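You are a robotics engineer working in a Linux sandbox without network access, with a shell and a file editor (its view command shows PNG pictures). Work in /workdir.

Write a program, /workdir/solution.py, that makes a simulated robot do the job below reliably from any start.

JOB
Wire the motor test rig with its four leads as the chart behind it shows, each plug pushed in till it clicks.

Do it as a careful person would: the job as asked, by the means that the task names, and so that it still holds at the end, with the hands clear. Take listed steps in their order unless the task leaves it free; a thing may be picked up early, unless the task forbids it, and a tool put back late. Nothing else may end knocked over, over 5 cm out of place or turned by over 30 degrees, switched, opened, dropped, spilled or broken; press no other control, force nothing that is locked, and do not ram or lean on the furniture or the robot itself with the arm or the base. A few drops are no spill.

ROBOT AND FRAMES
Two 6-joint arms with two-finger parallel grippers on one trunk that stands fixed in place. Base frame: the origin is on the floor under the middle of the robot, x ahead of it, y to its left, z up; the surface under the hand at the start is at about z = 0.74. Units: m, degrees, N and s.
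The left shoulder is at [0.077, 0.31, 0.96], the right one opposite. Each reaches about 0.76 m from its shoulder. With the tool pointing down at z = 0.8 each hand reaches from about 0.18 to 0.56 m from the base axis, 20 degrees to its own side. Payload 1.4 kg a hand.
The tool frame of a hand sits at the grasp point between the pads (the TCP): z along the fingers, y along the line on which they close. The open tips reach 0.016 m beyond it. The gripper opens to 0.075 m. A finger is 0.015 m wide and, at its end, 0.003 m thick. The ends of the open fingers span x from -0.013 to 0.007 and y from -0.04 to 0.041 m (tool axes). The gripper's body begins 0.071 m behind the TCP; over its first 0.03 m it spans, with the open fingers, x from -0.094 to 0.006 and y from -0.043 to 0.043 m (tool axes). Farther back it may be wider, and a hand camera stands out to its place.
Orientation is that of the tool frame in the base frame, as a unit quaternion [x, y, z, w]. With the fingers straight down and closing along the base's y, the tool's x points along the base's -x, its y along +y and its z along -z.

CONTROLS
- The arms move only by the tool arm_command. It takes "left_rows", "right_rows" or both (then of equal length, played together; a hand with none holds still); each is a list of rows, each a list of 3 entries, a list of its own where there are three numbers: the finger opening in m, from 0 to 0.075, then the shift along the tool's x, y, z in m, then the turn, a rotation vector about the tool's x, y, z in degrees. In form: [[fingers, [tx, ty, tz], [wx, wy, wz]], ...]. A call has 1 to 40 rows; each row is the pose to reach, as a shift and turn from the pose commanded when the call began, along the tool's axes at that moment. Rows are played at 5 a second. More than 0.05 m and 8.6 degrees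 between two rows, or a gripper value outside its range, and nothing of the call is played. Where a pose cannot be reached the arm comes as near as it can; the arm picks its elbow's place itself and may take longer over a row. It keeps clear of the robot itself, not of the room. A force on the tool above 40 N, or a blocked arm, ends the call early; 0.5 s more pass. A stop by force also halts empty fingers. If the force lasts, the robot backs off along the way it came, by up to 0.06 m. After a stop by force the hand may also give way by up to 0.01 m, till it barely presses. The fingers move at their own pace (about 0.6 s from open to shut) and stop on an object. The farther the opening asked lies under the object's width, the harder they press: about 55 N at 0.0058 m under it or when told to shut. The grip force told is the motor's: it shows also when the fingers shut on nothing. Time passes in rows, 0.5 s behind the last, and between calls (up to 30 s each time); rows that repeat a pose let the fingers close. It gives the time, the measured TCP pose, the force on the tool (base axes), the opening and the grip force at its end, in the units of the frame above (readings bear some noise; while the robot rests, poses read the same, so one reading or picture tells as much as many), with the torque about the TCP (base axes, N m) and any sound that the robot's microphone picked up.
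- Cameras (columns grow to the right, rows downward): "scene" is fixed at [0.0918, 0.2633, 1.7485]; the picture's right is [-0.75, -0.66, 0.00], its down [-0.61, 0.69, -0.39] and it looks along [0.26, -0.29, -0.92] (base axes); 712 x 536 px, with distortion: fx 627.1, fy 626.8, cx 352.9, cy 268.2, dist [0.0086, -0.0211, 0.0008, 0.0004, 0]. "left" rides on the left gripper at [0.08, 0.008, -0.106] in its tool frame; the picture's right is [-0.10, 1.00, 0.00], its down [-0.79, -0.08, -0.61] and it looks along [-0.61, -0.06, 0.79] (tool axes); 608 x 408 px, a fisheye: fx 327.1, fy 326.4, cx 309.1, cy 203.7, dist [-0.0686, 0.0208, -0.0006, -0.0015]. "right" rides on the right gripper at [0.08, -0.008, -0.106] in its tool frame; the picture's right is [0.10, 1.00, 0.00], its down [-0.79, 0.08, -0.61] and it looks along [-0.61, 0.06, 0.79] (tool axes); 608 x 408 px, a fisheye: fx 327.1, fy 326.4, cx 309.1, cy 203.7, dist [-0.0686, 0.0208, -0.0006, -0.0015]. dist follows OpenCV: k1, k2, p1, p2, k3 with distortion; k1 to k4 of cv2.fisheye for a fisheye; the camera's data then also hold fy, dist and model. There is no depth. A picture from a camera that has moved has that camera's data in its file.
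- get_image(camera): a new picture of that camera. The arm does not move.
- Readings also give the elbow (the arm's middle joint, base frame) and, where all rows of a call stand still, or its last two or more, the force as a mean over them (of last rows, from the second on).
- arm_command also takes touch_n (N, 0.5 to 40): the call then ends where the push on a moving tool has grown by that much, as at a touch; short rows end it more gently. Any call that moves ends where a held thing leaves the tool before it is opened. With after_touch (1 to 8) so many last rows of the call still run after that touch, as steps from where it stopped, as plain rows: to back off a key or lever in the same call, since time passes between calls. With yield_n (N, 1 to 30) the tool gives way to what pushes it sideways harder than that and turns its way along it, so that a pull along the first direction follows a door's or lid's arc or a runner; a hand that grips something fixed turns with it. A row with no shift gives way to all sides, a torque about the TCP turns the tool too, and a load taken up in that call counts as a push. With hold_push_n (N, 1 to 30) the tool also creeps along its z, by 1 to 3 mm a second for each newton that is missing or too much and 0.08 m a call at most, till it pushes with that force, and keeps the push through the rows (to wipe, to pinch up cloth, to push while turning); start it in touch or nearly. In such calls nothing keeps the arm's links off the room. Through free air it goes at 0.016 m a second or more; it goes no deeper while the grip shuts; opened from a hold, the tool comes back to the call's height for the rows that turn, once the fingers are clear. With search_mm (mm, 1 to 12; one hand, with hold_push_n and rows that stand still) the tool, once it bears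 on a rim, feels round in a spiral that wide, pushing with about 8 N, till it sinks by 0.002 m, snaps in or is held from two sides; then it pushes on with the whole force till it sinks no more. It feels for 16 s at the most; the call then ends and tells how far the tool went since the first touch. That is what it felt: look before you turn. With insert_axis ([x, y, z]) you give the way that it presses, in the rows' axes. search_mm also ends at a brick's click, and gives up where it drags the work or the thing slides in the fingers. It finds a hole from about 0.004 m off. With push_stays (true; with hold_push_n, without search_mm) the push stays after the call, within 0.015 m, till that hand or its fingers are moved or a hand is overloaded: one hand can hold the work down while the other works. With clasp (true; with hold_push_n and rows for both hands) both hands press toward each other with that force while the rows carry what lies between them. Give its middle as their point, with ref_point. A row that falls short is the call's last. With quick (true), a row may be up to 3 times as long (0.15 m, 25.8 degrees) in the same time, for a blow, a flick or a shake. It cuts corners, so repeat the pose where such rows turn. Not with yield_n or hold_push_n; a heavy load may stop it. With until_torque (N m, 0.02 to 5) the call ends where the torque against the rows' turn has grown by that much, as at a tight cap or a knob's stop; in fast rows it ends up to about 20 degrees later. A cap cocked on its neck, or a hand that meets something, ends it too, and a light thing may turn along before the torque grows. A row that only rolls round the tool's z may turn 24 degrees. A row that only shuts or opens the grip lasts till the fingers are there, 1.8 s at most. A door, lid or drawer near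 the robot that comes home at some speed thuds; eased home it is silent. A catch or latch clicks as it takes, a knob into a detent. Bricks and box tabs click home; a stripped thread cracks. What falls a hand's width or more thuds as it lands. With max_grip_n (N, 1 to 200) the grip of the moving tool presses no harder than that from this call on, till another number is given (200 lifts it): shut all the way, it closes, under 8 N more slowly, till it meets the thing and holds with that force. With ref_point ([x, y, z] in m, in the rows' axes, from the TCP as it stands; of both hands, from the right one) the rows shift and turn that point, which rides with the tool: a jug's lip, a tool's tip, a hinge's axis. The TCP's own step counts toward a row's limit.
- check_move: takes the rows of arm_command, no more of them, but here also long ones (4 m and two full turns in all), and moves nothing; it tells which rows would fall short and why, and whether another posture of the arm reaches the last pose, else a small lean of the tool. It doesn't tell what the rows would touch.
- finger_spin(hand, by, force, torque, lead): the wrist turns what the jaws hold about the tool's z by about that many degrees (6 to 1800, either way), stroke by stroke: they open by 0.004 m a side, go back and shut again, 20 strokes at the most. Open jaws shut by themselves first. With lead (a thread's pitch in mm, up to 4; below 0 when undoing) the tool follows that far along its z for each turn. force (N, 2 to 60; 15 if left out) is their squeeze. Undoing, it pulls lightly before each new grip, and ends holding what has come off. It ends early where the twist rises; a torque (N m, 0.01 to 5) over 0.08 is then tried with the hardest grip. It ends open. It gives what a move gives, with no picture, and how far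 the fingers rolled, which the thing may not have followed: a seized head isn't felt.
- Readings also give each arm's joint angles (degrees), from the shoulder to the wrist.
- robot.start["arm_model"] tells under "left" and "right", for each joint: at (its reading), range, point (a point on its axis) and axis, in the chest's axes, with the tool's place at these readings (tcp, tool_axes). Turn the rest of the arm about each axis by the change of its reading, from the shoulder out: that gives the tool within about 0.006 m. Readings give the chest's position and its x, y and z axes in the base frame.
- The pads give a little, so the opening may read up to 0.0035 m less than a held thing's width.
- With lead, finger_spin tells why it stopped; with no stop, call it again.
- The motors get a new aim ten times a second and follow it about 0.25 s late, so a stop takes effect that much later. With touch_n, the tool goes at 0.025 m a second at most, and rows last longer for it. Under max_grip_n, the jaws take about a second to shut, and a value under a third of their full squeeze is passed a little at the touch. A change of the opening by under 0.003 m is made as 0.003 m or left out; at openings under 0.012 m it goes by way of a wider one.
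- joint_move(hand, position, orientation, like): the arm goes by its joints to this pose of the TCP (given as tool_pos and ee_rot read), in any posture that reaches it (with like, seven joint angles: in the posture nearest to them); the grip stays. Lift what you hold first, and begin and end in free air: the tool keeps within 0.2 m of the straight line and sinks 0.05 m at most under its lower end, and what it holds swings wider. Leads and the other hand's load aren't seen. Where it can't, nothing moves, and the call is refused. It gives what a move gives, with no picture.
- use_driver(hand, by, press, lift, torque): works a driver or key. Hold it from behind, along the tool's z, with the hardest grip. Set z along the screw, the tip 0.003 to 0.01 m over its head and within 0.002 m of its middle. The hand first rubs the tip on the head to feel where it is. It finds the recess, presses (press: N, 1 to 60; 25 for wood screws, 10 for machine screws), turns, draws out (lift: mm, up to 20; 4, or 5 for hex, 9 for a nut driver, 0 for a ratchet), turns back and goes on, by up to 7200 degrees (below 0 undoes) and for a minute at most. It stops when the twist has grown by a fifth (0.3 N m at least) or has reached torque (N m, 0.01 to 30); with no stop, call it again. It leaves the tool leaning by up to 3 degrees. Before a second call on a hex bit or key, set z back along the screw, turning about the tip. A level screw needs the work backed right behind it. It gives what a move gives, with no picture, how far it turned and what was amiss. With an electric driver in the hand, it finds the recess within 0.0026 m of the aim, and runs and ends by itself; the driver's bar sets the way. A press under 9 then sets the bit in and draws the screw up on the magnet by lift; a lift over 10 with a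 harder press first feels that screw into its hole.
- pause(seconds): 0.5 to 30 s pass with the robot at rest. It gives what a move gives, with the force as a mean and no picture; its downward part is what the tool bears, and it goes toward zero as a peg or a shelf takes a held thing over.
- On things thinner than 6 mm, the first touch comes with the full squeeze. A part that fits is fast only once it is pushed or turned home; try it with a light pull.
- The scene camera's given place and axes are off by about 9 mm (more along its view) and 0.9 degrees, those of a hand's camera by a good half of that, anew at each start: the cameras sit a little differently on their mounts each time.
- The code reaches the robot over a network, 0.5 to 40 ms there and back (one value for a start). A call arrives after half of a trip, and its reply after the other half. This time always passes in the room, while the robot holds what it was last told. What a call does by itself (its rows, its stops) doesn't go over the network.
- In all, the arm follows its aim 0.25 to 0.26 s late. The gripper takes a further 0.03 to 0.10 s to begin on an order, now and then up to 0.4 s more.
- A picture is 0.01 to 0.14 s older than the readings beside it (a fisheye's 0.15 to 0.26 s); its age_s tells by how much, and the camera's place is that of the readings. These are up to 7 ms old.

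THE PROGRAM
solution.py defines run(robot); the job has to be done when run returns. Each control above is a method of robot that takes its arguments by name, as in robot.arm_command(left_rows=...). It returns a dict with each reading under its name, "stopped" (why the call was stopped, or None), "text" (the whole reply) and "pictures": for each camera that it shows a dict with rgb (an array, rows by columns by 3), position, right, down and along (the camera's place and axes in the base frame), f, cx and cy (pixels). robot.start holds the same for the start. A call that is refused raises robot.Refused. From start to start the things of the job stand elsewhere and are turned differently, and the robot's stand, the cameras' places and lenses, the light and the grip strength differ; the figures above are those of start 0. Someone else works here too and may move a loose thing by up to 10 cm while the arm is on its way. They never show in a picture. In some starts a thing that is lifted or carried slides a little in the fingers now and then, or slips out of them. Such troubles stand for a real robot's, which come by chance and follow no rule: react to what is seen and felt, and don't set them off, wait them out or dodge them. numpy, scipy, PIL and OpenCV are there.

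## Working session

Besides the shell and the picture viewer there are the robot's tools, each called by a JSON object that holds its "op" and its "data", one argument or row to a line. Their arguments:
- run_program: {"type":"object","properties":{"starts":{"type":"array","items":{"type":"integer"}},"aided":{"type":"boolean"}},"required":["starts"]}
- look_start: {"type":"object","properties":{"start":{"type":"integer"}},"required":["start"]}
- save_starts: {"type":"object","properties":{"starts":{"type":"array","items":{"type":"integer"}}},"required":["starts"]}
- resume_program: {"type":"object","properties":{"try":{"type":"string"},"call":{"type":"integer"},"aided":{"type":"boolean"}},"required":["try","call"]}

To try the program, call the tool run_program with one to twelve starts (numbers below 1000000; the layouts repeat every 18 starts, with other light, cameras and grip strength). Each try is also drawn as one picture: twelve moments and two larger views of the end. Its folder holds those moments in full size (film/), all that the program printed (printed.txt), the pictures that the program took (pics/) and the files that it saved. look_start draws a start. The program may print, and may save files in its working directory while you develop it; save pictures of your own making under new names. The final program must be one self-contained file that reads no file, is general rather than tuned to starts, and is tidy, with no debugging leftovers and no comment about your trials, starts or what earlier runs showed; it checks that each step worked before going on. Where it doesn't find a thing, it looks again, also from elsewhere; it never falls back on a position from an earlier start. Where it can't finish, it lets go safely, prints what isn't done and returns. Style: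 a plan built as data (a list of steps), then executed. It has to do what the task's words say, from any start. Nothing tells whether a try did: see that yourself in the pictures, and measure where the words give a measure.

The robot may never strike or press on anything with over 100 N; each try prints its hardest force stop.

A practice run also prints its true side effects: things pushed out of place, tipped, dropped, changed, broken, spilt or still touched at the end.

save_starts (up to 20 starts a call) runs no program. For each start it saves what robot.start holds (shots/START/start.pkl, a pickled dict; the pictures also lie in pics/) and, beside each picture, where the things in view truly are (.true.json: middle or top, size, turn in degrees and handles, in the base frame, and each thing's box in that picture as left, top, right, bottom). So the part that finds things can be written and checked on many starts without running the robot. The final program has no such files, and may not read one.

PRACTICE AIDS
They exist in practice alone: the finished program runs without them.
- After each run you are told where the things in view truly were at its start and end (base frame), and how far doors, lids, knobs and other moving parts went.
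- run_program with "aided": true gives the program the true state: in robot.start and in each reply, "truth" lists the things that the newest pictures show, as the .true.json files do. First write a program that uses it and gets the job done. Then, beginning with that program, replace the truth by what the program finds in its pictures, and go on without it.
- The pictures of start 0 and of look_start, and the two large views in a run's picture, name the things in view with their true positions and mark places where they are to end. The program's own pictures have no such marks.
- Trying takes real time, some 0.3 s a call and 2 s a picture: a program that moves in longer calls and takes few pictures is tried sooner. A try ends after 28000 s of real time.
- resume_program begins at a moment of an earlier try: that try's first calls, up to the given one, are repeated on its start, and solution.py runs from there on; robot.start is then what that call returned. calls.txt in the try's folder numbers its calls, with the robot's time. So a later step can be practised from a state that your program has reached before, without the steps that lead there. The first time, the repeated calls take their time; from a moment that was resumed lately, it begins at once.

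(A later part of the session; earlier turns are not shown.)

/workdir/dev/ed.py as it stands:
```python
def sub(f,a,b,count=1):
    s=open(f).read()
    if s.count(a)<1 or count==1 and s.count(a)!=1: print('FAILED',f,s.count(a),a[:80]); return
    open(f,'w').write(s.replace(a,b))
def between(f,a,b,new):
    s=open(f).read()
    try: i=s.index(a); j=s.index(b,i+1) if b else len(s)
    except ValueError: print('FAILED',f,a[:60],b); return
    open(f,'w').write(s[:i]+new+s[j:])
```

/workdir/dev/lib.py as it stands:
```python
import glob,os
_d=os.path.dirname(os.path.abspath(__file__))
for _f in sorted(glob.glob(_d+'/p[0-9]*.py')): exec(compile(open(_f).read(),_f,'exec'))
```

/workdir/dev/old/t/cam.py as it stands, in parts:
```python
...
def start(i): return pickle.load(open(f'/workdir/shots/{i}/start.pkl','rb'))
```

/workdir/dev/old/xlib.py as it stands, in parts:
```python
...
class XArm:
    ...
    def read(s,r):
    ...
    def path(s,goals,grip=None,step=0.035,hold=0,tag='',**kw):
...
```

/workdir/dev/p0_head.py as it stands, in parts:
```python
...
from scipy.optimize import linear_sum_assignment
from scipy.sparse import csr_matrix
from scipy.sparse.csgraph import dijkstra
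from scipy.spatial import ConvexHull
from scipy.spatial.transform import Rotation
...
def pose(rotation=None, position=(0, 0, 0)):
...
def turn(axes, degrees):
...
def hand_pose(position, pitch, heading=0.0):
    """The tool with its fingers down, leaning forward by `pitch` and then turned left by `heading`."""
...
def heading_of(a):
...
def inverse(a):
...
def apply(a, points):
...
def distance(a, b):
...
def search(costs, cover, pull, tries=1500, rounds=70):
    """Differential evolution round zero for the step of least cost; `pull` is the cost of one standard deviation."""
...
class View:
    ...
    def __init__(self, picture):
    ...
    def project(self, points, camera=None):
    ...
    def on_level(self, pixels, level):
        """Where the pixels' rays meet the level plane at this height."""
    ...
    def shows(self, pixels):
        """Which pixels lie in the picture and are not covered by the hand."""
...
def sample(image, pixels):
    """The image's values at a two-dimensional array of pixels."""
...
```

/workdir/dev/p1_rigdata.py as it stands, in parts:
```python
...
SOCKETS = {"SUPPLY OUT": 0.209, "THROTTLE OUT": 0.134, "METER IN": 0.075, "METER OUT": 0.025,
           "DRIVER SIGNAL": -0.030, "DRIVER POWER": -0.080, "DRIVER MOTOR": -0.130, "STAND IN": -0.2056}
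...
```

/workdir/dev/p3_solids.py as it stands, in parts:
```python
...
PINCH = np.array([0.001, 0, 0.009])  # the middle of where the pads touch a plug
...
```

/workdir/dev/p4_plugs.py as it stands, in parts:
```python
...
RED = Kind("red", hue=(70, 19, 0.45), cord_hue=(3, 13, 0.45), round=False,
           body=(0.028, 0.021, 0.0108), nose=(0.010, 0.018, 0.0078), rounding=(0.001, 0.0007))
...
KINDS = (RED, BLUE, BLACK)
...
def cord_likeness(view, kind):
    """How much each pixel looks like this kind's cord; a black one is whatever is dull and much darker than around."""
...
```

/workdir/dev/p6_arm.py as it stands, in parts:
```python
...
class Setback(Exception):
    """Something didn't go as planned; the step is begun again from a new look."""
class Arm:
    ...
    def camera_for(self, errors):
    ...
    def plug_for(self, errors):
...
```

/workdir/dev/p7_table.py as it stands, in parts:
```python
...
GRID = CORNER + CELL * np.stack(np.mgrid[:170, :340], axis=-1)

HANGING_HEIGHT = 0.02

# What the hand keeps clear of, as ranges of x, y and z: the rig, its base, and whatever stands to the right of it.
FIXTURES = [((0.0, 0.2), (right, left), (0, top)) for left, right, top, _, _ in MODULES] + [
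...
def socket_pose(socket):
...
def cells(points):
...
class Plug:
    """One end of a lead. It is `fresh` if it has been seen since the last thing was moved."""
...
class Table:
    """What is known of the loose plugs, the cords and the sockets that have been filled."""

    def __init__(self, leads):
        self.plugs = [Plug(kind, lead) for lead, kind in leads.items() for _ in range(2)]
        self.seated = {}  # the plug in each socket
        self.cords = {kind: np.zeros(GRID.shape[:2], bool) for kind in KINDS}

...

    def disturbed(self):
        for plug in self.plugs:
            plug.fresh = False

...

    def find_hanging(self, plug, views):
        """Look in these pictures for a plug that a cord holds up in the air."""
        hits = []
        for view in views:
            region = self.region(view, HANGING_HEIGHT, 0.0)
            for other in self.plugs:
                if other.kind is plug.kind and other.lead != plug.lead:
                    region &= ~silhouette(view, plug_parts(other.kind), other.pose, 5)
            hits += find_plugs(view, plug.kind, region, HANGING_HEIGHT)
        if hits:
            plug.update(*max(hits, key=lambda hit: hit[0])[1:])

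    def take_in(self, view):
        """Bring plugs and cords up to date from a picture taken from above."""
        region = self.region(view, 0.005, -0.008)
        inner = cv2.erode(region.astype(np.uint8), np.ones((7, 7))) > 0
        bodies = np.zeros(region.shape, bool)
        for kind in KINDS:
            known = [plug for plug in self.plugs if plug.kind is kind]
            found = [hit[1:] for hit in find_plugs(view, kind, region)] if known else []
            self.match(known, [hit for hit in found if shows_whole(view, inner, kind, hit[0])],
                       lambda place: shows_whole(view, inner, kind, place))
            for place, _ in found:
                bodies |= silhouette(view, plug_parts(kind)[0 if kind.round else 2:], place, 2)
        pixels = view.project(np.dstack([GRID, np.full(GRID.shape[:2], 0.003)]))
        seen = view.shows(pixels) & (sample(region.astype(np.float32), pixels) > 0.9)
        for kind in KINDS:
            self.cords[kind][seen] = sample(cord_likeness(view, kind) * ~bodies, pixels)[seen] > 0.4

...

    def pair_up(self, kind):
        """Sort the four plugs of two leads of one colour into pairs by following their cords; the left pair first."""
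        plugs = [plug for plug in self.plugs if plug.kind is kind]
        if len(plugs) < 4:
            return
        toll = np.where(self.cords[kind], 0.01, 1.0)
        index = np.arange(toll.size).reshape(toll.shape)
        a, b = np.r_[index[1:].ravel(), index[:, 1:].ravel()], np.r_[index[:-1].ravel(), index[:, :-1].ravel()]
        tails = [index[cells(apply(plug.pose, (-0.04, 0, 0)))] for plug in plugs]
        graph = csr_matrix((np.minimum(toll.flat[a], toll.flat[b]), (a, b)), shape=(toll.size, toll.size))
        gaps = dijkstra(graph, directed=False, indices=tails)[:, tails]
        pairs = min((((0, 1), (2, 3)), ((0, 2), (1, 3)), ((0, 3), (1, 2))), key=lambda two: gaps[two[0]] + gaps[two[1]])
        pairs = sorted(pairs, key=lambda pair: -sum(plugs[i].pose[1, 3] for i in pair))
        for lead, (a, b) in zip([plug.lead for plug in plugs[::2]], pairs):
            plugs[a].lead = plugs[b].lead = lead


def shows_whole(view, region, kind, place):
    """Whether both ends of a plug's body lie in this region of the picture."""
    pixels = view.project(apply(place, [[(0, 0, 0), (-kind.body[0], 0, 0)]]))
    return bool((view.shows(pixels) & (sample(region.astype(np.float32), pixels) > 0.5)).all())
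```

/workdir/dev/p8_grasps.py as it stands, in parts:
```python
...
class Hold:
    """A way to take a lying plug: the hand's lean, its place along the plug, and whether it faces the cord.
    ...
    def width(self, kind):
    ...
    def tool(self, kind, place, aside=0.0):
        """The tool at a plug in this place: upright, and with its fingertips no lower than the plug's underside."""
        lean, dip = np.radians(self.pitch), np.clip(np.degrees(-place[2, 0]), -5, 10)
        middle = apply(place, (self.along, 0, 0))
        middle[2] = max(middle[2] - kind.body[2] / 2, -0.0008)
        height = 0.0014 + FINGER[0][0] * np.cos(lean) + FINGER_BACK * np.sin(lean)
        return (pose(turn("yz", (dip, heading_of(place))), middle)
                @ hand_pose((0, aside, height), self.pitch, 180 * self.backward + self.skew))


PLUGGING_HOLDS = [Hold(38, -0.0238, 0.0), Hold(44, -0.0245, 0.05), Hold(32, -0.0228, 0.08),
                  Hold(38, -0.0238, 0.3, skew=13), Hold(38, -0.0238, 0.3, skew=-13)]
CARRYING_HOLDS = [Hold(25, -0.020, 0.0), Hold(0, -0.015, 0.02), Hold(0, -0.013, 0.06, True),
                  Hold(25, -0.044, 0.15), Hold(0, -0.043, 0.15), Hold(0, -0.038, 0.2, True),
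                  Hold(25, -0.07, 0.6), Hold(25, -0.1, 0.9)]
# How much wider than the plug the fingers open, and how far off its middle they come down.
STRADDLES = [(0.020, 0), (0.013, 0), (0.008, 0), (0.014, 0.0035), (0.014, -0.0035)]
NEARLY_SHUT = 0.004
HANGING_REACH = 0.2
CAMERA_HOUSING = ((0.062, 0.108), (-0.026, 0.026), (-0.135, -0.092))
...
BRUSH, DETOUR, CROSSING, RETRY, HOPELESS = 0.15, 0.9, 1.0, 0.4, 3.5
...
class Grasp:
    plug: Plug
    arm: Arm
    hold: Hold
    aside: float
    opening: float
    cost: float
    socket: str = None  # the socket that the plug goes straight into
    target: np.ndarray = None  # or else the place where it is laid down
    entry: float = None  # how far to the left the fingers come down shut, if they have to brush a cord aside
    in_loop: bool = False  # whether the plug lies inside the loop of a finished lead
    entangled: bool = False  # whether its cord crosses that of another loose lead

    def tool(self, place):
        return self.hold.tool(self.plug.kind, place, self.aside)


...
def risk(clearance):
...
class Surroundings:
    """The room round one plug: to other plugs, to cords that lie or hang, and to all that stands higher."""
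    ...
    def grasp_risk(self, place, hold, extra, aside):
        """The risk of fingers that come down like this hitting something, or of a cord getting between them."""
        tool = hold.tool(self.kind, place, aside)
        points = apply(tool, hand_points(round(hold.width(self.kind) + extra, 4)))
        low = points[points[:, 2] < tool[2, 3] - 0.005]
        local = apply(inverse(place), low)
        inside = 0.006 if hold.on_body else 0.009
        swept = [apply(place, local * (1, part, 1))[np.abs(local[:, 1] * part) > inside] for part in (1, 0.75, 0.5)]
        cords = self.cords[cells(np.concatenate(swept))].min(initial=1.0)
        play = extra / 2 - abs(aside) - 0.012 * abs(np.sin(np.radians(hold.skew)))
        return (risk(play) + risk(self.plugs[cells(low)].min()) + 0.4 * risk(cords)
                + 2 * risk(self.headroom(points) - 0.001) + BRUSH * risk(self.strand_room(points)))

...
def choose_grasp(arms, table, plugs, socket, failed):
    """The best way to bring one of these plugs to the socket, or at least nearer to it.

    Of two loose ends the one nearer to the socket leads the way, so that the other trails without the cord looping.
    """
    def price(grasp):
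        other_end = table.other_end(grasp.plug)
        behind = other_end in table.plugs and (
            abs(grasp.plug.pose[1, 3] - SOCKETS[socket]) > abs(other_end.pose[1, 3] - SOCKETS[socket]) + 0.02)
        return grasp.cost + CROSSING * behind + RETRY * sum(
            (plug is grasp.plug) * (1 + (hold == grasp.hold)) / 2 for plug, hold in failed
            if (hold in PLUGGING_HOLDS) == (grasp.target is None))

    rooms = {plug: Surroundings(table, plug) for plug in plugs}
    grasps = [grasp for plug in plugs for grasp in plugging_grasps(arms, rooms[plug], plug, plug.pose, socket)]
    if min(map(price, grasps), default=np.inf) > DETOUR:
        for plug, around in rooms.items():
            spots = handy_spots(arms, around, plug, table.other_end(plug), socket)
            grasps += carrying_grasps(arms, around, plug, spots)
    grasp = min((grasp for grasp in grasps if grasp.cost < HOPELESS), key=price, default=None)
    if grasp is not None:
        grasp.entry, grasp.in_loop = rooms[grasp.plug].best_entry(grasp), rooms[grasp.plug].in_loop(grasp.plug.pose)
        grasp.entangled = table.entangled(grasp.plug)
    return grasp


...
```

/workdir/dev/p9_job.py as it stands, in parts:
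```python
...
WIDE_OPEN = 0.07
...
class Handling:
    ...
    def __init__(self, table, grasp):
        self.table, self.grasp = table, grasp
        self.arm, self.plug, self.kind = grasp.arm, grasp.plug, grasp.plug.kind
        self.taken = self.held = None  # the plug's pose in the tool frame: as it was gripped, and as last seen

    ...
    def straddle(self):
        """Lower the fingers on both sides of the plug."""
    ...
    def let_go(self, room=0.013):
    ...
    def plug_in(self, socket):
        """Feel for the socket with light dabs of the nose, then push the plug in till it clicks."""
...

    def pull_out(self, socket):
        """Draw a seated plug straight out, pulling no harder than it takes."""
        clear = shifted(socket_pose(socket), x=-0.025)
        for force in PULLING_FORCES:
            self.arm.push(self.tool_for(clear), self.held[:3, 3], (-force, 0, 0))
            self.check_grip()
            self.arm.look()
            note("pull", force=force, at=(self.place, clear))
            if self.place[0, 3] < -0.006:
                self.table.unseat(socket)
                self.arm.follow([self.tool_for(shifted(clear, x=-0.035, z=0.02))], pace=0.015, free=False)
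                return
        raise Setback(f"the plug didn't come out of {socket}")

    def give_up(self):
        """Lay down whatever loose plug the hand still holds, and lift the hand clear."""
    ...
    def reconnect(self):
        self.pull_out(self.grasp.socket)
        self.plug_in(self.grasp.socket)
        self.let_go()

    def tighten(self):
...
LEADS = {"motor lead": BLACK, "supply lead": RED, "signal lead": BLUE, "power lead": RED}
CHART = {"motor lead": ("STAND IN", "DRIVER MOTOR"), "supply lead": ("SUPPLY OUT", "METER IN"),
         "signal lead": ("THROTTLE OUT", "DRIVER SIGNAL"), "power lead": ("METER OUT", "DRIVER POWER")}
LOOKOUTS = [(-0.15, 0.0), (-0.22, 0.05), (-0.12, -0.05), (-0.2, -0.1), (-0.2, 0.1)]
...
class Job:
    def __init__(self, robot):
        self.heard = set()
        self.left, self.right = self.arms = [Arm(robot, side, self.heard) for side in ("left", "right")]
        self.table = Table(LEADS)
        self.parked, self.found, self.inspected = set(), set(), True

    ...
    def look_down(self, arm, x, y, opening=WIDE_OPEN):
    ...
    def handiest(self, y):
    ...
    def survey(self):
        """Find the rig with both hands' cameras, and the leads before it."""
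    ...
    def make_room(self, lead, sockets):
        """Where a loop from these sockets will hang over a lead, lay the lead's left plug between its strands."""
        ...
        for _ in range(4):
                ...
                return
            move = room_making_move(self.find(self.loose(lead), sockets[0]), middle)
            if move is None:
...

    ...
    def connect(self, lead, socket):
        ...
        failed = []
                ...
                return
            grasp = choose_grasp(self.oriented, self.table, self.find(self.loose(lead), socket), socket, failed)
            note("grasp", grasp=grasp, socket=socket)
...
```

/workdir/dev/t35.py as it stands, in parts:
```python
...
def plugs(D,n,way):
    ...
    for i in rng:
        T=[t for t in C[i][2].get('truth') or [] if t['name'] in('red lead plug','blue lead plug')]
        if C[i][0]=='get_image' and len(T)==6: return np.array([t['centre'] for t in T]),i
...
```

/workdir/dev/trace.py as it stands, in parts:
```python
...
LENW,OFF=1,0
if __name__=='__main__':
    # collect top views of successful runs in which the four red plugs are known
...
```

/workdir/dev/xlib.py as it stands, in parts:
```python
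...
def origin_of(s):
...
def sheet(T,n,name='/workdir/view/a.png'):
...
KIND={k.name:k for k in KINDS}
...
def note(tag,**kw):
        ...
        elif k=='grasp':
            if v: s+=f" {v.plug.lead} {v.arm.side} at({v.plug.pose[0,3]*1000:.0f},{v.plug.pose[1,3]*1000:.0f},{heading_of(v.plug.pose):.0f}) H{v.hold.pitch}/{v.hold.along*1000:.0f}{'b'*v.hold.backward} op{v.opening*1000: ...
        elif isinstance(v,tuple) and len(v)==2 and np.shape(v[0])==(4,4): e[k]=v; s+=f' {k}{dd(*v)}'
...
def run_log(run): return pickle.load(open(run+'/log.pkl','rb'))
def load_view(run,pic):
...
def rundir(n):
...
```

View /workdir/view/a.png

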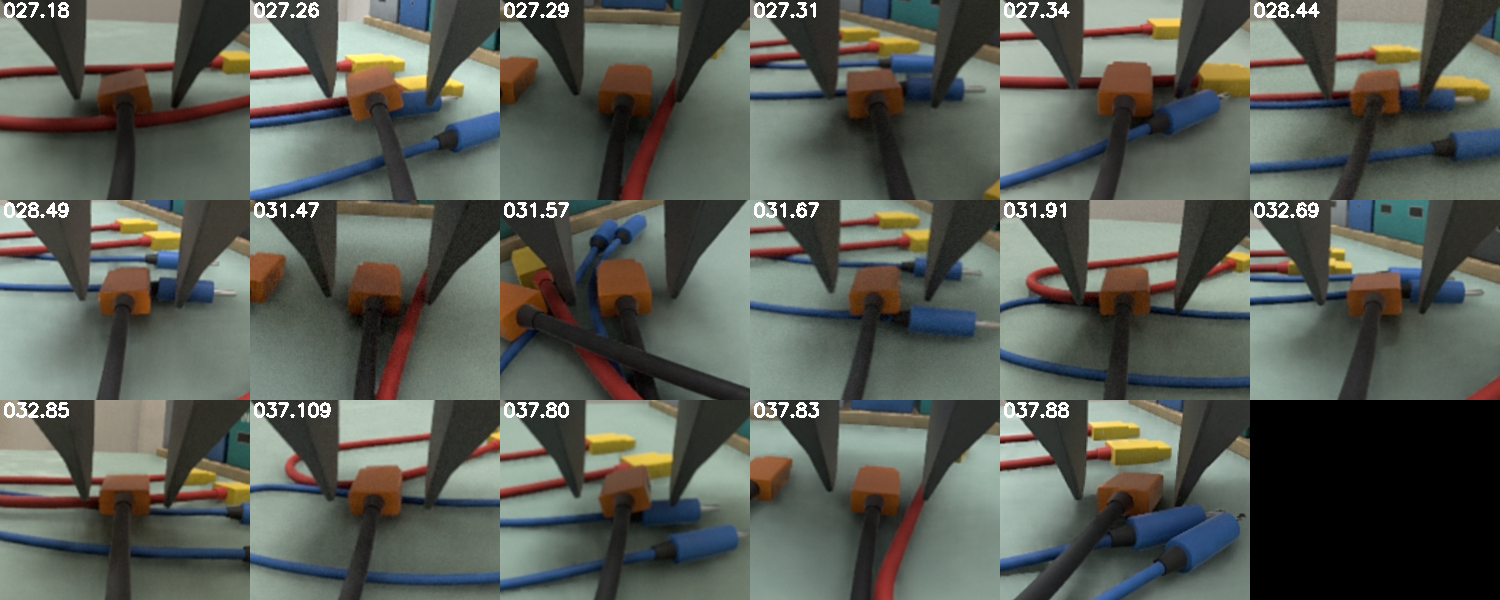

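```bash
cd /workdir/dev && cat > e.py <<'E'
from ed import *
f='p8_grasps.py'
sub(f,'''        return (pose(turn("yz", (dip, heading_of(place))), middle)
                @ hand_pose((0, aside, height), self.pitch, 180 * self.backward + self.skew))
''','''        return (pose(turn("yz", (dip, heading_of(place))), middle)
                @ hand_pose((0, aside, height), self.pitch, 180 * self.backward + self.skew))

    def enclosed(self, kind, place, opening, aside, cord_at):
        """How much of a cord that runs beside the plug lies inside the open fingers: 0 none of it, 1 all of it."""
        widths = [0.0]
        for side in (1, -1) if self.on_body else ():
            inner, outer = kind.body[1] / 2 + 0.001, opening / 2 + side * aside
            gap = [[(self.along + x, side * y, 0.003 - kind.body[2] / 2) for y in np.linspace(inner, outer, 8)]
                   for x in (-0.008, -0.004, 0.0, 0.002)]
            widths.append((outer - inner) * cord_at(apply(place, gap)).mean(axis=1).min())
        return min(max(widths) / 0.003, 1.0)
''')
E
python e.py; cat > t34.py <<'E'
# is a cord between finger and plug just before the grip?
from xlib import *
import re
n=0
for run in sorted(glob.glob('/workdir/runs/0[2-9]*_start*')):
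    if int(os.path.basename(run)[:3])<int(sys.argv[1]) or not os.path.exists(run+'/log.pkl'): continue
    D=run_log(run); L=[e for e in D['log'] if e['tag'][0]!='_']; N=open(run+'/notes.txt').read().split('\n')
    for i,e in enumerate(L):
        if e['tag']!='grip' or L[i-1]['tag']!='lying': continue
        p=L[i-1]
        g=[l for l in N if ' grasp ' in l and int(l.split()[0])<=e['n']]
        m=re.search(r'H(\d+)/(-\d+)b? op(\d+) as(-?\d+)',g[-1]) if g else None
        if not m or p['place'][2,3]>0.03: continue
        try: v=load_view(run,p['pic'])
        except Exception: continue
        v.pose=p['camera']; kind=KIND[p['kind']]; hold=Hold(int(m[1]),int(m[2])/1000,0); op=int(m[3])/1000; tool=p['tool'][0]; n+=1
        nxt=[]
        for f in L[i+1:]:
            if f['tag']=='grasp': break
            if f['tag']=='setback': nxt.append(f['why'][:28])
        cord=np.max([cord_likeness(v,k) for k in KINDS],axis=0)
        aside=apply(inverse(p['place'])@tool,PINCH)[1]
        a=hold.enclosed(kind,p['place'],op,aside,lambda P:sample(cord,v.project(P)))
        s=[f for f in L[:i] if f['tag']=='survey'][-1]
        M=np.any([np.unpackbits(c)[:GRID.shape[0]*GRID.shape[1]].reshape(GRID.shape[:2])>0 for k,c in s['cords'].items() if k in [q[0] for q in s['plugs']]],axis=0)
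        first=min([q[2] for q in s['plugs'] if q[2] is not None],key=lambda q:distance(q,p['place']))
        b=hold.enclosed(kind,first,op,int(m[4])/1000,lambda P:M[cells(P)])
        h=apply(p['place'],(hold.along,0,-kind.body[2]/2))[2]
        if a>0.3 or b>0.3: print(os.path.basename(run),p['n'],kind.name,f'pic {a:.2f} map {b:.2f} h {h*1000:.1f}',nxt)
print(n)
E
python t34.py 26
```

```text
026_start17 766 red pic 0.68 map 0.00 h 0.1 []
027_start18 78 black pic 0.43 map 0.00 h 2.7 []
027_start26 82 black pic 1.00 map 0.00 h 9.4 []
027_start29 39 black pic 1.00 map 1.00 h -0.5 ["the fingers don't hold the p"]
027_start29 87 black pic 0.39 map 0.00 h 2.9 []
027_start31 50 black pic 0.32 map 0.00 h 4.3 []
027_start34 85 black pic 0.88 map 0.00 h 4.3 []
028_start44 88 black pic 1.00 map 0.00 h 6.7 []
031_start47 36 black pic 1.00 map 1.00 h -0.2 ["the fingers don't hold the p"]
031_start57 214 black pic 0.75 map 0.75 h -0.5 []
031_start57 335 red pic 1.00 map 0.75 h 1.2 []
031_start57 503 blue pic 1.00 map 0.00 h -1.1 ["the fingers don't hold the p"]
032_start70 190 blue pic 1.00 map 0.00 h 0.9 ["the fingers don't hold the p"]
032_start70 206 blue pic 1.00 map 0.00 h -2.3 ["the fingers don't hold the p"]
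034_start57 170 red pic 0.95 map 0.00 h 3.1 []
037_start80 89 black pic 0.31 map 0.00 h 8.6 []
037_start83 42 black pic 1.00 map 1.00 h -0.7 []
037_start88 88 black pic 1.00 map 0.00 h 1.3 []
037_start88 177 blue pic 1.00 map 0.00 h -1.3 ["the fingers don't hold the p"]
037_start88 229 blue pic 1.00 map 0.00 h -1.3 []
037_start89 337 red pic 0.35 map 0.00 h 8.5 []
039_start1001 38 black pic 1.00 map 1.00 h -1.0 []
039_start1001 1243 red pic 1.00 map 0.00 h 4.5 ['a cord is caught between the']
039_start1001 1289 red pic 1.00 map 0.00 h 2.5 ['a cord is caught between the']
039_start1001 1326 red pic 1.00 map 0.00 h 2.9 ['a cord is caught between the']
039_start1001 1364 red pic 0.32 map 0.00 h 5.1 ['a cord is caught between the']
039_start1001 1389 red pic 0.90 map 0.00 h 3.4 ['a cord is caught between the']
566
```

```bash
cd /workdir/dev && cat > e.py <<'E'
from ed import *
f='p4_plugs.py'
s=open(f).read()
s+='''

# ---------------------------------------------------------------- the cords

CORD_LENGTH, STRIDE = 0.343, 0.006
BENDS = np.radians(np.arange(-24, 25, 8))


def cord_end(view, place, level):
    """Where the cord leaves a plug and which way it runs, as that appears on this level: x, y and heading."""
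    a, b = view.on_level(view.project(apply(place, [(-0.038, 0, 0), (-0.048, 0, 0)])), level)
    return np.r_[a[:2], np.arctan2(b[1] - a[1], b[0] - a[0])]


def cord_misfits(view, kind, start, goals):
    """How badly a smooth cord of the right length fits from one plug to each of the others; below 0 it fits well.

    The likeliest ways are followed stride by stride. Where the picture shows nothing, a stride costs nothing.
    """
    tolls, level = 0.55 - cv2.GaussianBlur(cord_likeness(view, kind), (0, 0), 1.0), 0.8 * start[2, 3]
    ends = np.array([cord_end(view, goal, level) for goal in goals])
    ways, best = np.r_[cord_end(view, start, level), 0][None], np.full(len(goals), 15.0)
    for length in np.arange(STRIDE, 1.15 * CORD_LENGTH, STRIDE):
        x, y, heading, cost = ways.T[..., None]
        heading = heading + BENDS
        x, y = x + STRIDE * np.cos(heading), y + STRIDE * np.sin(heading)
        pixels = view.project(np.dstack([x, y, np.full_like(x, level)]))
        cost = cost + sample(tolls, pixels) * view.shows(pixels) + (BENDS / 0.45) ** 2
        ways = np.dstack([x, y, heading, cost]).reshape(-1, 4)[np.argsort(cost, axis=None)]
        distinct = np.unique(np.rint(ways[:, :3] / (0.003, 0.003, 0.14)) @ (1e6, 1e3, 1), return_index=True)[1]
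        ways = ways[np.sort(distinct)[:3000]]
        miss = ways[:, None, :3] - ends
        arrival = ways[:, 3:] + (miss[..., :2] ** 2).sum(-1) / 0.006 ** 2 + 6 * (1 + np.cos(miss[..., 2]))
        best = np.minimum(best, arrival.min(axis=0) + ((length - CORD_LENGTH) / 0.012) ** 2)
    return best
'''
open(f,'w').write(s)
E
python e.py; rm trace.py; cat > t36.py <<'E'
# pairing of the red plugs by their cords, against the truth
from xlib import *
from multiprocessing import Pool
PAIRINGS=(((0, 1), (2, 3)), ((0, 2), (1, 3)), ((0, 3), (1, 2)))
def one(run):
    D=run_log(run); o=origin_of(int(run.split('start')[-1])); R=[]
    for e in D['log']:
        if e['tag']!='survey': continue
        T=[];k=0
        for t in D['calls'][e['pic'][0]-1][2].get('truth') or []:
            k+=t['name']=='red lead'
            if t['name']=='red lead plug': T.append((k,np.array(t['centre'])-o))
        if k!=2: continue
        P=[p for kk,l,p,f in e['plugs'] if kk=='red' and f]+[socket_pose(s) for s,kk in e['seated'].items() if kk=='red']
        v=load_view(run,e['pic']); v.pose=e['camera']
        P=[p for p in P if v.shows(v.project(apply(p,(-0.04,0,0))))]
        lab=[min(T,key=lambda t:np.linalg.norm(t[1]-apply(p,(-0.013,0,0)))) for p in P]
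        ok=[np.linalg.norm(t[1]-apply(p,(-0.013,0,0)))<0.015 for t,p in zip(lab,P)]
        if not all(ok) or len(P)<2: continue
        lab=[t[0] for t in lab]
        if lab.count(1)>2 or lab.count(2)>2: continue
        n=len(P); lab+=[1]*(2-lab.count(1))+[2]*(2-lab.count(2))
        E=np.zeros((4,4))
        for i in range(n-1): E[i,i+1:n]=cord_misfits(v,RED,P[i],P[i+1:])
        sc=[E[a]+E[b] for a,b in PAIRINGS]; true=[lab[a[0]]==lab[a[1]] for a,b in PAIRINGS].index(True)
        R.append((os.path.basename(run),e['n'],n,sc[true],min(s for i,s in enumerate(sc) if i!=true),[(round(E[i,j],1),lab[i]==lab[j]) for i in range(n) for j in range(i+1,n)]))
    return R
if __name__=='__main__':
    runs=[r for pat in sys.argv[1:] for r in sorted(glob.glob(f'/workdir/runs/{pat}'))]
    with Pool(2) as p: R=sum(p.map(one,runs,1),[])
    m=np.array([r[4]-r[3] for r in R]); print(len(R),'margin pct',np.percentile(m,[0,1,5,10,25,50]).round(1))
    for flag in (True,False): print(flag,np.percentile([c for r in R for c,t in r[5] if t==flag],[0,1,5,25,50,75,95,99]).round(1))
    for r in sorted(R,key=lambda r:r[4]-r[3])[:22]: print(r[0],r[1],r[2],f'{r[4]-r[3]:.1f}',' '.join(f"{c}{'*'*t}" for c,t in r[5]))
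E
time python t36.py '037_*' '039_*' '031_start57' '034_*' '026_start1' '026_start17'
```

```text
633 margin pct [-34.4 -18.7 -13.1   0.    0.   26.9]
True [-22.4 -21.7 -20.9 -19.2 -14.6  15.   15.   15. ]
False [-20.5 -18.3  -8.2  15.   15.   15.   15.   15. ]
039_start1001 1120 3 -34.4 15.0* -19.4 15.0
039_start1001 1112 3 -33.5 15.0* -18.5 15.0
039_start1001 1116 3 -32.7 15.0* -17.7 15.0
039_start1001 1118 3 -28.8 15.0* -13.8 15.0
039_start1001 1114 3 -28.6 15.0* -13.6 15.0
039_start1001 1126 3 -28.0 15.0* -13.0 15.0
039_start1001 1123 3 -20.3 15.0* -5.3 15.0
034_start57 224 3 -15.2 15.0 -0.2 15.0*
037_start110 24 2 -15.0 15.0*
037_start110 41 2 -15.0 15.0*
037_start110 108 2 -15.0 15.0*
037_start76 83 2 -15.0 15.0*
037_start83 95 2 -15.0 15.0*
037_start84 25 2 -15.0 15.0*
037_start84 88 2 -15.0 15.0*
037_start86 32 2 -15.0 15.0*
037_start86 110 2 -15.0 15.0*
037_start88 109 2 -15.0 15.0*
037_start93 41 2 -15.0 15.0*
039_start1001 108 2 -15.0 15.0*
039_start1001 177 2 -15.0 15.0*
039_start1001 204 2 -15.0 15.0*
real	3m51.957s
user	7m28.438s
sys	0m2.229s
```

```bash
cd /workdir/dev && cat > t37.py <<'E'
from xlib import *
T=[]
for a in sys.argv[1:]:
    r,n=a.split(':'); run=rundir(r); e=[e for e in run_log(run)['log'] if e['tag']=='survey' and e['n']==int(n)][0]
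    v=load_view(run,e['pic']); v.pose=e['camera']
    P=[p for kk,l,p,f in e['plugs'] if kk=='red' and f]+[socket_pose(s) for s,kk in e['seated'].items() if kk=='red']
    im=(255*(v.rgb/230).clip(0,1)**0.8).astype(np.uint8); L=cord_likeness(v,RED); im[...,1]=np.maximum(im[...,1],(L*255).astype(np.uint8)*0); im[L>0.5]=(255,0,0); im[~v.free]//=2
    for p in P:
        a_,b_=v.project(apply(p,[(-0.038,0,0),(-0.06,0,0)])).astype(int); cv2.line(im,tuple(a_),tuple(b_),(255,255,255),1); cv2.circle(im,tuple(a_),3,(0,0,255),-1)
    im=np.ascontiguousarray(im[::-1,::-1,::-1]); cv2.putText(im,a,(5,18),0,0.6,(255,255,255),2); T.append(cv2.resize(im,None,fx=0.85,fy=0.85,interpolation=cv2.INTER_AREA))
sheet(T,3)
E
python t37.py 37.110:24 37.84:88 37.76:83 39.1001:1120 39.1001:177 34.57:224
```

```text
(no output)
```

View /workdir/view/a.png

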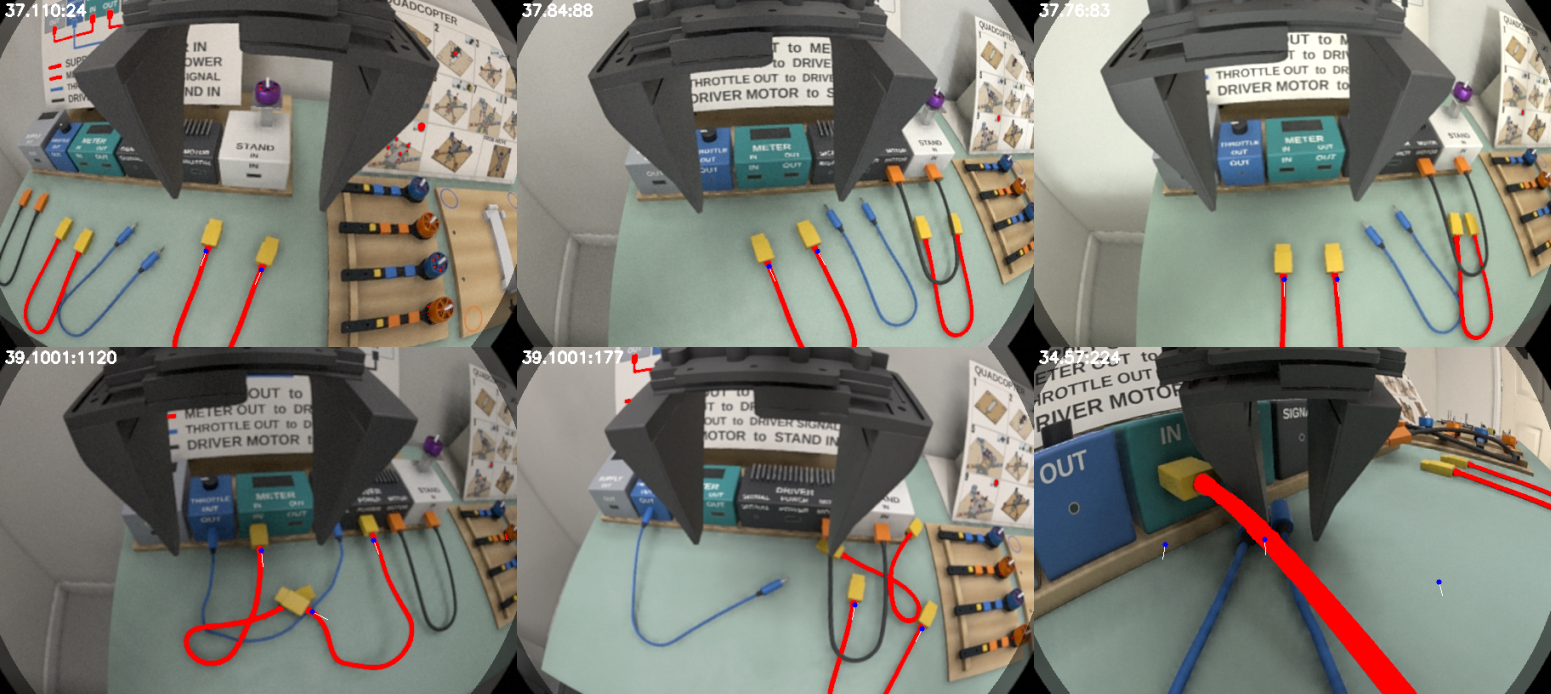

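```bash
cd /workdir/dev && cat > e.py <<'E'
from ed import *
f='p4_plugs.py'
sub(f,'np.full(len(goals), 15.0)','np.zeros(len(goals))')
sub(f,'''def cord_misfits(view, kind, start, goals):
    """How badly a smooth cord of the right length fits from one plug to each of the others; below 0 it fits well.

    The likeliest ways are followed stride by stride. Where the picture shows nothing, a stride costs nothing.
    """''','''def cord_links(view, kind, start, goals):
    """How clearly a smooth cord of the right length runs from one plug to each of the others; 0 where none is seen.

    The likeliest ways are followed stride by stride. Where the picture shows nothing, a stride counts for nothing.
    """''')
sub(f,'''        best = np.minimum(best, arrival.min(axis=0) + ((length - CORD_LENGTH) / 0.012) ** 2)
''','''        best = np.maximum(best, -arrival.min(axis=0) - ((length - CORD_LENGTH) / 0.012) ** 2)
''')
f='p0_head.py'
sub(f,'''from scipy.sparse import csr_matrix
from scipy.sparse.csgraph import dijkstra
''','')
f='p7_table.py'
sub(f,'''    def __init__(self, leads):
        self.plugs = [Plug(kind, lead) for lead, kind in leads.items() for _ in range(2)]
''','''    def __init__(self, leads, chart):
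        self.plugs, self.chart = [Plug(kind, lead) for lead, kind in leads.items() for _ in range(2)], chart
        self.views = []  # the pictures from above since the last thing was moved
''')
sub(f,'''    def disturbed(self):
''','''    def disturbed(self):
        self.views = []
''')
sub(f,'''    def find_hanging(self, plug, views):
        """Look in these pictures for a plug that a cord holds up in the air."""
        hits = []
        for view in views:''','''    def find_hanging(self, plug):
        """Look for a plug that a cord holds up in the air."""
        hits = []
        for view in self.views:''')
sub(f,'''        region = self.region(view, 0.005, -0.008)
''','''        self.views = self.views[-8:] + [view]
        region = self.region(view, 0.005, -0.008)
''')
between(f,'    def pair_up(self, kind):','def shows_whole','''    def pair_up(self, kind):
        """Sort the four plugs of two leads of one colour into pairs by their cords; tells whether that is sure."""
        plugs = [plug for plug in [*self.plugs, *self.seated.values()] if plug.kind is kind]
        if len(plugs) < 4:
            return True
        links = np.zeros((4, 4))
        for view in self.views:
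            shown = [i for i, plug in enumerate(plugs) if (plug.fresh or plug not in self.plugs)
                     and view.shows(view.project(apply(plug.pose, (-0.04, 0, 0))))]
            for count, i in enumerate(shown[:-1], 1):
                seen = cord_links(view, kind, plugs[i].pose, [plugs[j].pose for j in shown[count:]])
                links[i, shown[count:]] = np.maximum(links[i, shown[count:]], seen)
        scores = [links[a] + links[b] + 4 * (plugs[a[0]].lead == plugs[a[1]].lead) for a, b in PAIRINGS]
        note("pairs", scores=np.round(scores).astype(int).tolist(), leads=" ".join(p.lead[:3] for p in plugs))
        self.name_leads([[plugs[i] for i in pair] for pair in PAIRINGS[np.argmax(scores)]], kind)
        return np.diff(np.sort(scores))[-1] > 10

    def name_leads(self, pairs, kind):
        """Name two like leads after the sockets they are in already; failing that, the left one first."""
        def merit(order):
            in_place = sum(self.seated.get(socket) in pair for lead, pair in zip(leads, order)
                           for socket in self.chart[lead])
            return in_place, sum(plug.pose[1, 3] for plug in order[0])

        leads = [lead for lead in self.chart if any(plug.lead == lead for pair in pairs for plug in pair)]
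        for lead, (a, b) in zip(leads, max(pairs, pairs[::-1], key=merit)):
            a.lead = b.lead = lead

    def in_doubt(self, kind):
        """Whether a loose plug of the one lead may be taken for the other end of a lead that is begun."""
        loose = [plug.lead for plug in self.plugs if plug.kind is kind]
        return len(set(loose)) > 1 and len(loose) < 4 and not self.pair_up(kind)

    def misplaced(self):
        return [socket for socket, plug in self.seated.items() if socket not in self.chart[plug.lead]]


''')
sub(f,'''self.name_leads([[plugs[i] for i in pair] for pair in PAIRINGS[np.argmax(scores)]], kind)''','''self.name_leads([[plugs[i] for i in pair] for pair in PAIRINGS[np.argmax(scores)]])''')
sub(f,'def name_leads(self, pairs, kind):','def name_leads(self, pairs):')
sub(f,'''HANGING_HEIGHT = 0.02
''','''HANGING_HEIGHT = 0.02
PAIRINGS = [((0, 1), (2, 3)), ((0, 2), (1, 3)), ((0, 3), (1, 2))]
''')
f='p8_grasps.py'
sub(f,'''        return (risk(play) + risk(self.plugs[cells(low)].min()) + 0.4 * risk(cords)
''','''        enclosed = hold.enclosed(self.kind, place, hold.width(self.kind) + extra, aside,
                                 lambda points: self.cords[cells(points)] == 0)
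        return (risk(play) + risk(self.plugs[cells(low)].min()) + 0.4 * risk(cords) + enclosed
''')
sub(f,'''    entangled: bool = False  # whether its cord crosses that of another loose lead
''','''    dangle: bool = False  # whether its lead is lifted till it hangs free
    wary: bool = False  # whether the fingers stay open if a cord lies between them
''')
between(f,'''    Of two loose ends the one nearer''','''            (plug is grasp.plug) *''','''    Of two loose ends the one nearer to the socket leads the way, so that the other trails without the cord looping.
    That doesn't matter for a lead that is lifted till it hangs free, as one is whose cord crosses another.
    """
    def behind(plug):
        other_end = table.other_end(plug)
        return other_end in table.plugs and (
            abs(plug.pose[1, 3] - SOCKETS[socket]) > abs(other_end.pose[1, 3] - SOCKETS[socket]) + 0.02)

    def price(grasp):
        return grasp.cost + CROSSING * behind(grasp.plug) * (0.3 if entangled[grasp.plug] else 1) + RETRY * sum(
''')
sub(f,'''    rooms = {plug: Surroundings(table, plug) for plug in plugs}
''','''    rooms = {plug: Surroundings(table, plug) for plug in plugs}
    entangled = {plug: table.entangled(plug) for plug in plugs}
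''')
sub(f,'''        grasp.entangled = table.entangled(grasp.plug)
''','''        grasp.dangle, grasp.wary = entangled[grasp.plug] or behind(grasp.plug), len(failed) < 2
''')
sub('xlib.py','v.entangled','v.dangle')
E
python e.py; grep -n "entangled" p9_job.py; sed -n '/def see_lying/,/def see_held/p;/def straddle/,/def lift/p' p9_job.py; sed -n '/def survey/,/def oriented/p' p9_job.py
```

```text
154:        if self.grasp.entangled:
435:            self.handle(replace(grasp, entangled=True), work)
    def see_lying(self, least=0.3):
        """Look at the plug on the table again; tells whether it is there. It may have been nudged since."""
        arm, view = self.arm, self.arm.look()
        found = arm.find_plug(view, self.kind, max(least, 0.6))
        if not found:
            doubt = arm.cover[18:, 18:]
            arm.watch(self.plug.pose, doubt + spread((2, 2, 5), (0.002, 0.004, 0.001)))
            found = arm.find_plug(view, self.kind, least)
            if not found:
                arm.watch(self.plug.pose, doubt)
        note("lying", view=view, camera=arm.camera_for(arm.errors), kind=self.kind, place=arm.plug_for(arm.errors), moved=(arm.plug_for(arm.errors), self.plug.pose), tool=(arm.tool, self.grasp.tool(arm.plug_for(arm.errors))))
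        self.plug.pose = arm.plug_for(arm.errors)
        return found

    def see_held(self):
    def straddle(self):
        """Lower the fingers on both sides of the plug."""
        arm, aim = self.arm, np.zeros(3)
        for tolerance in (0.0025, 0.0035, 0.005):
            arm.follow([shifted(self.above(0), *aim)], pace=0.006, free=False)
            self.see_lying()
            miss = arm.tool[:3, 3] - self.above(0)[:3, 3]
            if max(abs(miss @ self.plug.pose[:3, 0]), miss[2]) < tolerance:
                return
            aim -= 0.7 * np.clip(miss, -0.003, 0.003)
            raised = shifted(arm.tool, z=max(0, 0.013 - miss[2]))
            arm.follow([raised, shifted(self.above(0.014), *aim)], pace=0.01, rest=2)
        raise Setback("something keeps the fingers from getting down beside the plug")

    def take(self):
        arm, hold = self.arm, self.grasp.hold
        self.approach()
        self.straddle()
        middle = apply(inverse(arm.tool) @ self.plug.pose, (hold.along, 0, 0)) * (1, 0, 1)
        along = unit(self.plug.pose[:3, 0] @ arm.tool[:3, :3] * (1, 0, 1))
        across = np.array([0, -1 if hold.backward else 1, 0])
        self.taken = self.held = pose(np.c_[along, across, np.cross(along, across)], middle - hold.along * along)
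        arm.fingers(0.0)
        note("grip", opening=arm.opening)
        self.check_grip()

    def lift(self):
    def survey(self):
        """Find the rig with both hands' cameras, and the leads before it."""
        for x, aside in LOOKOUTS:
            if self.found == set(KINDS) and all(arm.knows_rig for arm in self.arms):
                return
            for arm in (self.right, self.left):
                self.look_down(arm, x, aside + 0.13 * arm.outward, NEARLY_SHUT)
            for kind in set(KINDS) - self.found:
                if all(plug.fresh for plug in self.table.plugs if plug.kind is kind):
                    self.table.pair_up(kind)
                    self.found.add(kind)

    def find(self, plugs, socket):
        """Those of the plugs that can be seen now: where they should be, anywhere on the table, or else over it."""
        other_end = self.table.other_end(plugs[0])
        expected = min((plug.pose[1, 3] for plug in plugs), key=lambda y: abs(y - SOCKETS[socket]))
        if other_end not in plugs:
            expected = np.clip(expected, other_end.pose[1, 3] - 0.2, other_end.pose[1, 3] + 0.2)
        nearby = [(x, expected + aside) for x, aside in LOOKOUTS[:3]]
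        views = []
        for count, (x, y) in enumerate(nearby + list(product((-0.14, -0.22), (0.17, 0.0, -0.17)))):
            if (all if count < 2 else any)(plug.fresh for plug in plugs):
                break
            y = np.clip(y, -0.22, 0.22)
            views.append(self.look_down(self.handiest(y), x, y, (WIDE_OPEN, NEARLY_SHUT)[count % 2]))
        if not any(plug.fresh for plug in plugs):
            self.table.find_hanging(plugs[0], [view for view in views if view])
            note("hanging", table=self.table)
        return [plug for plug in plugs if plug.fresh]

    @property
    def oriented(self):
```

```bash
cd /workdir/dev && cat > e.py <<'E'
from ed import *
f='p9_job.py'
sub(f,'self.grasp.entangled','self.grasp.dangle')
sub(f,'''        self.taken = self.held = None  #''','''        self.view = None  # the last picture of the plug on the table
        self.taken = self.held = None  #''')
sub(f,'''        self.plug.pose = arm.plug_for(arm.errors)
        return found
''','''        self.view, view.pose, self.plug.pose = view, arm.camera_for(arm.errors), arm.plug_for(arm.errors)
        return found

    def check_gaps(self):
        """A cord that lies beside the plug, inside the fingers, would be gripped and carried off with it."""
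        hold, place, view = self.grasp.hold, self.plug.pose, self.view
        cords = np.max([cord_likeness(view, kind) for kind in KINDS], axis=0)
        enclosed = hold.enclosed(self.kind, place, self.arm.opening, apply(inverse(place) @ self.arm.tool, PINCH)[1],
                                 lambda points: sample(cords, view.project(points)))
        if enclosed > 0.7 and apply(place, (hold.along, 0, -self.kind.body[2] / 2))[2] < 0.001:
            raise Setback("a cord lies between the plug and a finger")
''')
sub(f,'''        self.straddle()
''','''        self.straddle()
        if self.grasp.wary:
            self.check_gaps()
''')
sub(f,'''    def pull_out(self, socket):
        """Draw a seated plug straight out, pulling no harder than it takes."""
''','''    def pull_out(self):
        """Draw a seated plug straight out, pulling no harder than it takes."""
        socket = next(socket for socket, plug in self.table.seated.items() if plug is self.plug)
''')
sub(f,'''        self.pull_out(self.grasp.socket)
        self.plug_in(self.grasp.socket)
        self.let_go()
''','''        self.pull_out()
        self.plug_in(self.grasp.socket)
        self.let_go()

    def disconnect(self):
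        self.pull_out()
        self.give_up()
''')
sub(f,'Table(LEADS)','Table(LEADS, CHART)')
between(f,'    def survey(self):','    @property\n    def oriented','''    def survey(self):
        """Find the rig with both hands' cameras, and the leads before it."""
        for count, (x, aside) in enumerate(LOOKOUTS):
            if self.found == set(KINDS) and all(arm.knows_rig for arm in self.arms):
                return
            for arm in (self.right, self.left):
                self.look_down(arm, x, aside + 0.13 * arm.outward, NEARLY_SHUT)
            for kind in set(KINDS) - self.found:
                if all(plug.fresh for plug in self.table.plugs if plug.kind is kind) and (
                        self.table.pair_up(kind) or count > 1):
                    self.found.add(kind)

    def find(self, lead, socket):
        """The lead's loose plugs that can be seen now: where they should be, anywhere on the table, or else over it."""
        plugs = self.loose(lead)
        other_end = self.table.other_end(plugs[0])
        expected = min((plug.pose[1, 3] for plug in plugs), key=lambda y: abs(y - SOCKETS[socket]))
        if other_end not in plugs:
            expected = np.clip(expected, other_end.pose[1, 3] - 0.2, other_end.pose[1, 3] + 0.2)
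        nearby = [(x, expected + aside) for x, aside in LOOKOUTS[:3]]
        for count, (x, y) in enumerate(nearby + list(product((-0.14, -0.22), (0.17, 0.0, -0.17)))):
            in_doubt = self.table.in_doubt(LEADS[lead]) and count < 3
            plugs = self.loose(lead)
            if not plugs or not in_doubt and (all if count < 2 else any)(plug.fresh for plug in plugs):
                break
            y = np.clip(y, -0.22, 0.22)
            self.look_down(self.handiest(y), x, y, (WIDE_OPEN, NEARLY_SHUT)[count % 2])
        if plugs and not any(plug.fresh for plug in plugs):
            self.table.find_hanging(plugs[0])
            note("hanging", table=self.table)
        return [plug for plug in plugs if plug.fresh]

''')
sub(f,'self.find(self.loose(lead), sockets[0])','self.find(lead, sockets[0])')
sub(f,'self.find(self.loose(lead), socket)','self.find(lead, socket)')
E
python e.py; sed -n '/def wire/,$p' p9_job.py
```

```text
    def wire(self, lead, sockets):
        """Finish this lead, so that no loose end of it gets in the way of the next.

        Where its second end is lost or can't be taken, the whole lead is lifted by the first, so that it falls afresh.
        """
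        for socket in 2 * sockets:
            self.connect(lead, socket)
        filled = [socket for socket in sockets if socket in self.table.seated]
        if len(filled) == 1:
            self.handle_seated(filled[0], 0.0, Handling.reconnect)
            for socket in sockets:
                self.connect(lead, socket)

    def connect(self, lead, socket):
        """Put a loose end of this lead into the socket."""
        failed = []
        for _ in range(ATTEMPTS):
            if socket in self.table.seated or not self.loose(lead):
                return
            grasp = choose_grasp(self.oriented, self.table, self.find(lead, socket), socket, failed)
            note("grasp", grasp=grasp, socket=socket)
            if grasp is None:
                return
            if not self.handle(grasp, Handling.connect if grasp.target is None else Handling.relocate):
                failed.append((grasp.plug, grasp.hold))
            if "pop" in self.heard:
                self.inspect()

    def handle(self, grasp, work):
        """Take a plug and do this work with it; tells whether that went well."""
        self.call_up(grasp.arm)
        self.table.disturbed()
        self.inspected = False
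        handling = Handling(self.table, grasp)
        try:
            handling.take()
            work(handling)
            return True
        except Setback as setback:
            note("setback", why=setback)
            print("Setback:", setback)
            try:
                handling.give_up()
            except Setback:
                handling.let_go()
            return False

    def handle_seated(self, socket, gap, work):
        """The same for the plug that stands so far out of this socket."""
        plug = self.table.seated[socket]
        plug.pose, plug.doubt = shifted(socket_pose(socket), x=-gap), spread(2, 0.001)
        grasps = plugging_grasps(self.oriented, Surroundings(self.table, plug), plug, plug.pose, socket)
        grasp = min(grasps, key=lambda grasp: grasp.cost, default=None)
        note("grasp", grasp=grasp, socket=work.__name__)
        if grasp is not None:
            self.handle(replace(grasp, entangled=True), work)

    def inspect(self):
        """Look at every filled socket. A plug that stands out is pushed home; one that is gone counts as loose."""
        if self.inspected:
            return
        self.heard.clear()
        readings = {socket: [] for socket in self.table.seated}
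        for y, ((x, aside), opening) in product((0.13, -0.13), zip(LOOKOUTS, (WIDE_OPEN, NEARLY_SHUT, WIDE_OPEN))):
            view = self.look_down(self.handiest(y), x, y + aside, opening)
            for socket, plug in self.table.seated.items() if view else ():
                readings[socket].append(find_seated(view, plug.kind, socket_pose(socket)))
        self.inspected = True
        note("inspect", gaps=" ".join(f"{np.median([g for g in v if g is not None and g < 1] or [1]) * 1000:.1f}" for k, v in readings.items()))
        for socket, gaps in readings.items():
            seen = [gap for gap in gaps if gap not in (None, np.inf)]
            if not seen and np.inf in gaps:
                self.table.unseat(socket)
            elif seen and np.median(seen) > STANDS_OUT:
                self.handle_seated(socket, np.median(seen), Handling.tighten)

    def withdraw(self):
        for arm in self.arms:
            self.park(arm)


@dataclass(frozen=True)
class Step:
    action: Callable
    details: tuple = ()


def make_plan():
    """Each step skips what is done already, so the later rounds only take up what the first one left."""
    wiring = [Step(Job.survey), Step(Job.make_room, ("power lead", CHART["motor lead"]))]
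    wiring += [Step(Job.wire, (lead, sockets)) for lead, sockets in CHART.items()]
    return ROUNDS * (wiring + [Step(Job.inspect)]) + [Step(Job.withdraw)]


def execute(job, step):
    for _ in range(ATTEMPTS):
        try:
            step.action(job, *step.details)
            return
        except Setback as setback:
            print("Setback:", setback)


def run(robot):
    job = Job(robot)
    for step in make_plan():
        execute(job, step)
    missing = [(lead, socket) for lead in CHART for socket in CHART[lead] if socket not in job.table.seated]
    for lead, socket in missing:
        print(f"Not done: the {lead} isn't in {socket}.")
    if not missing:
        print("All eight plugs have clicked home.")
```

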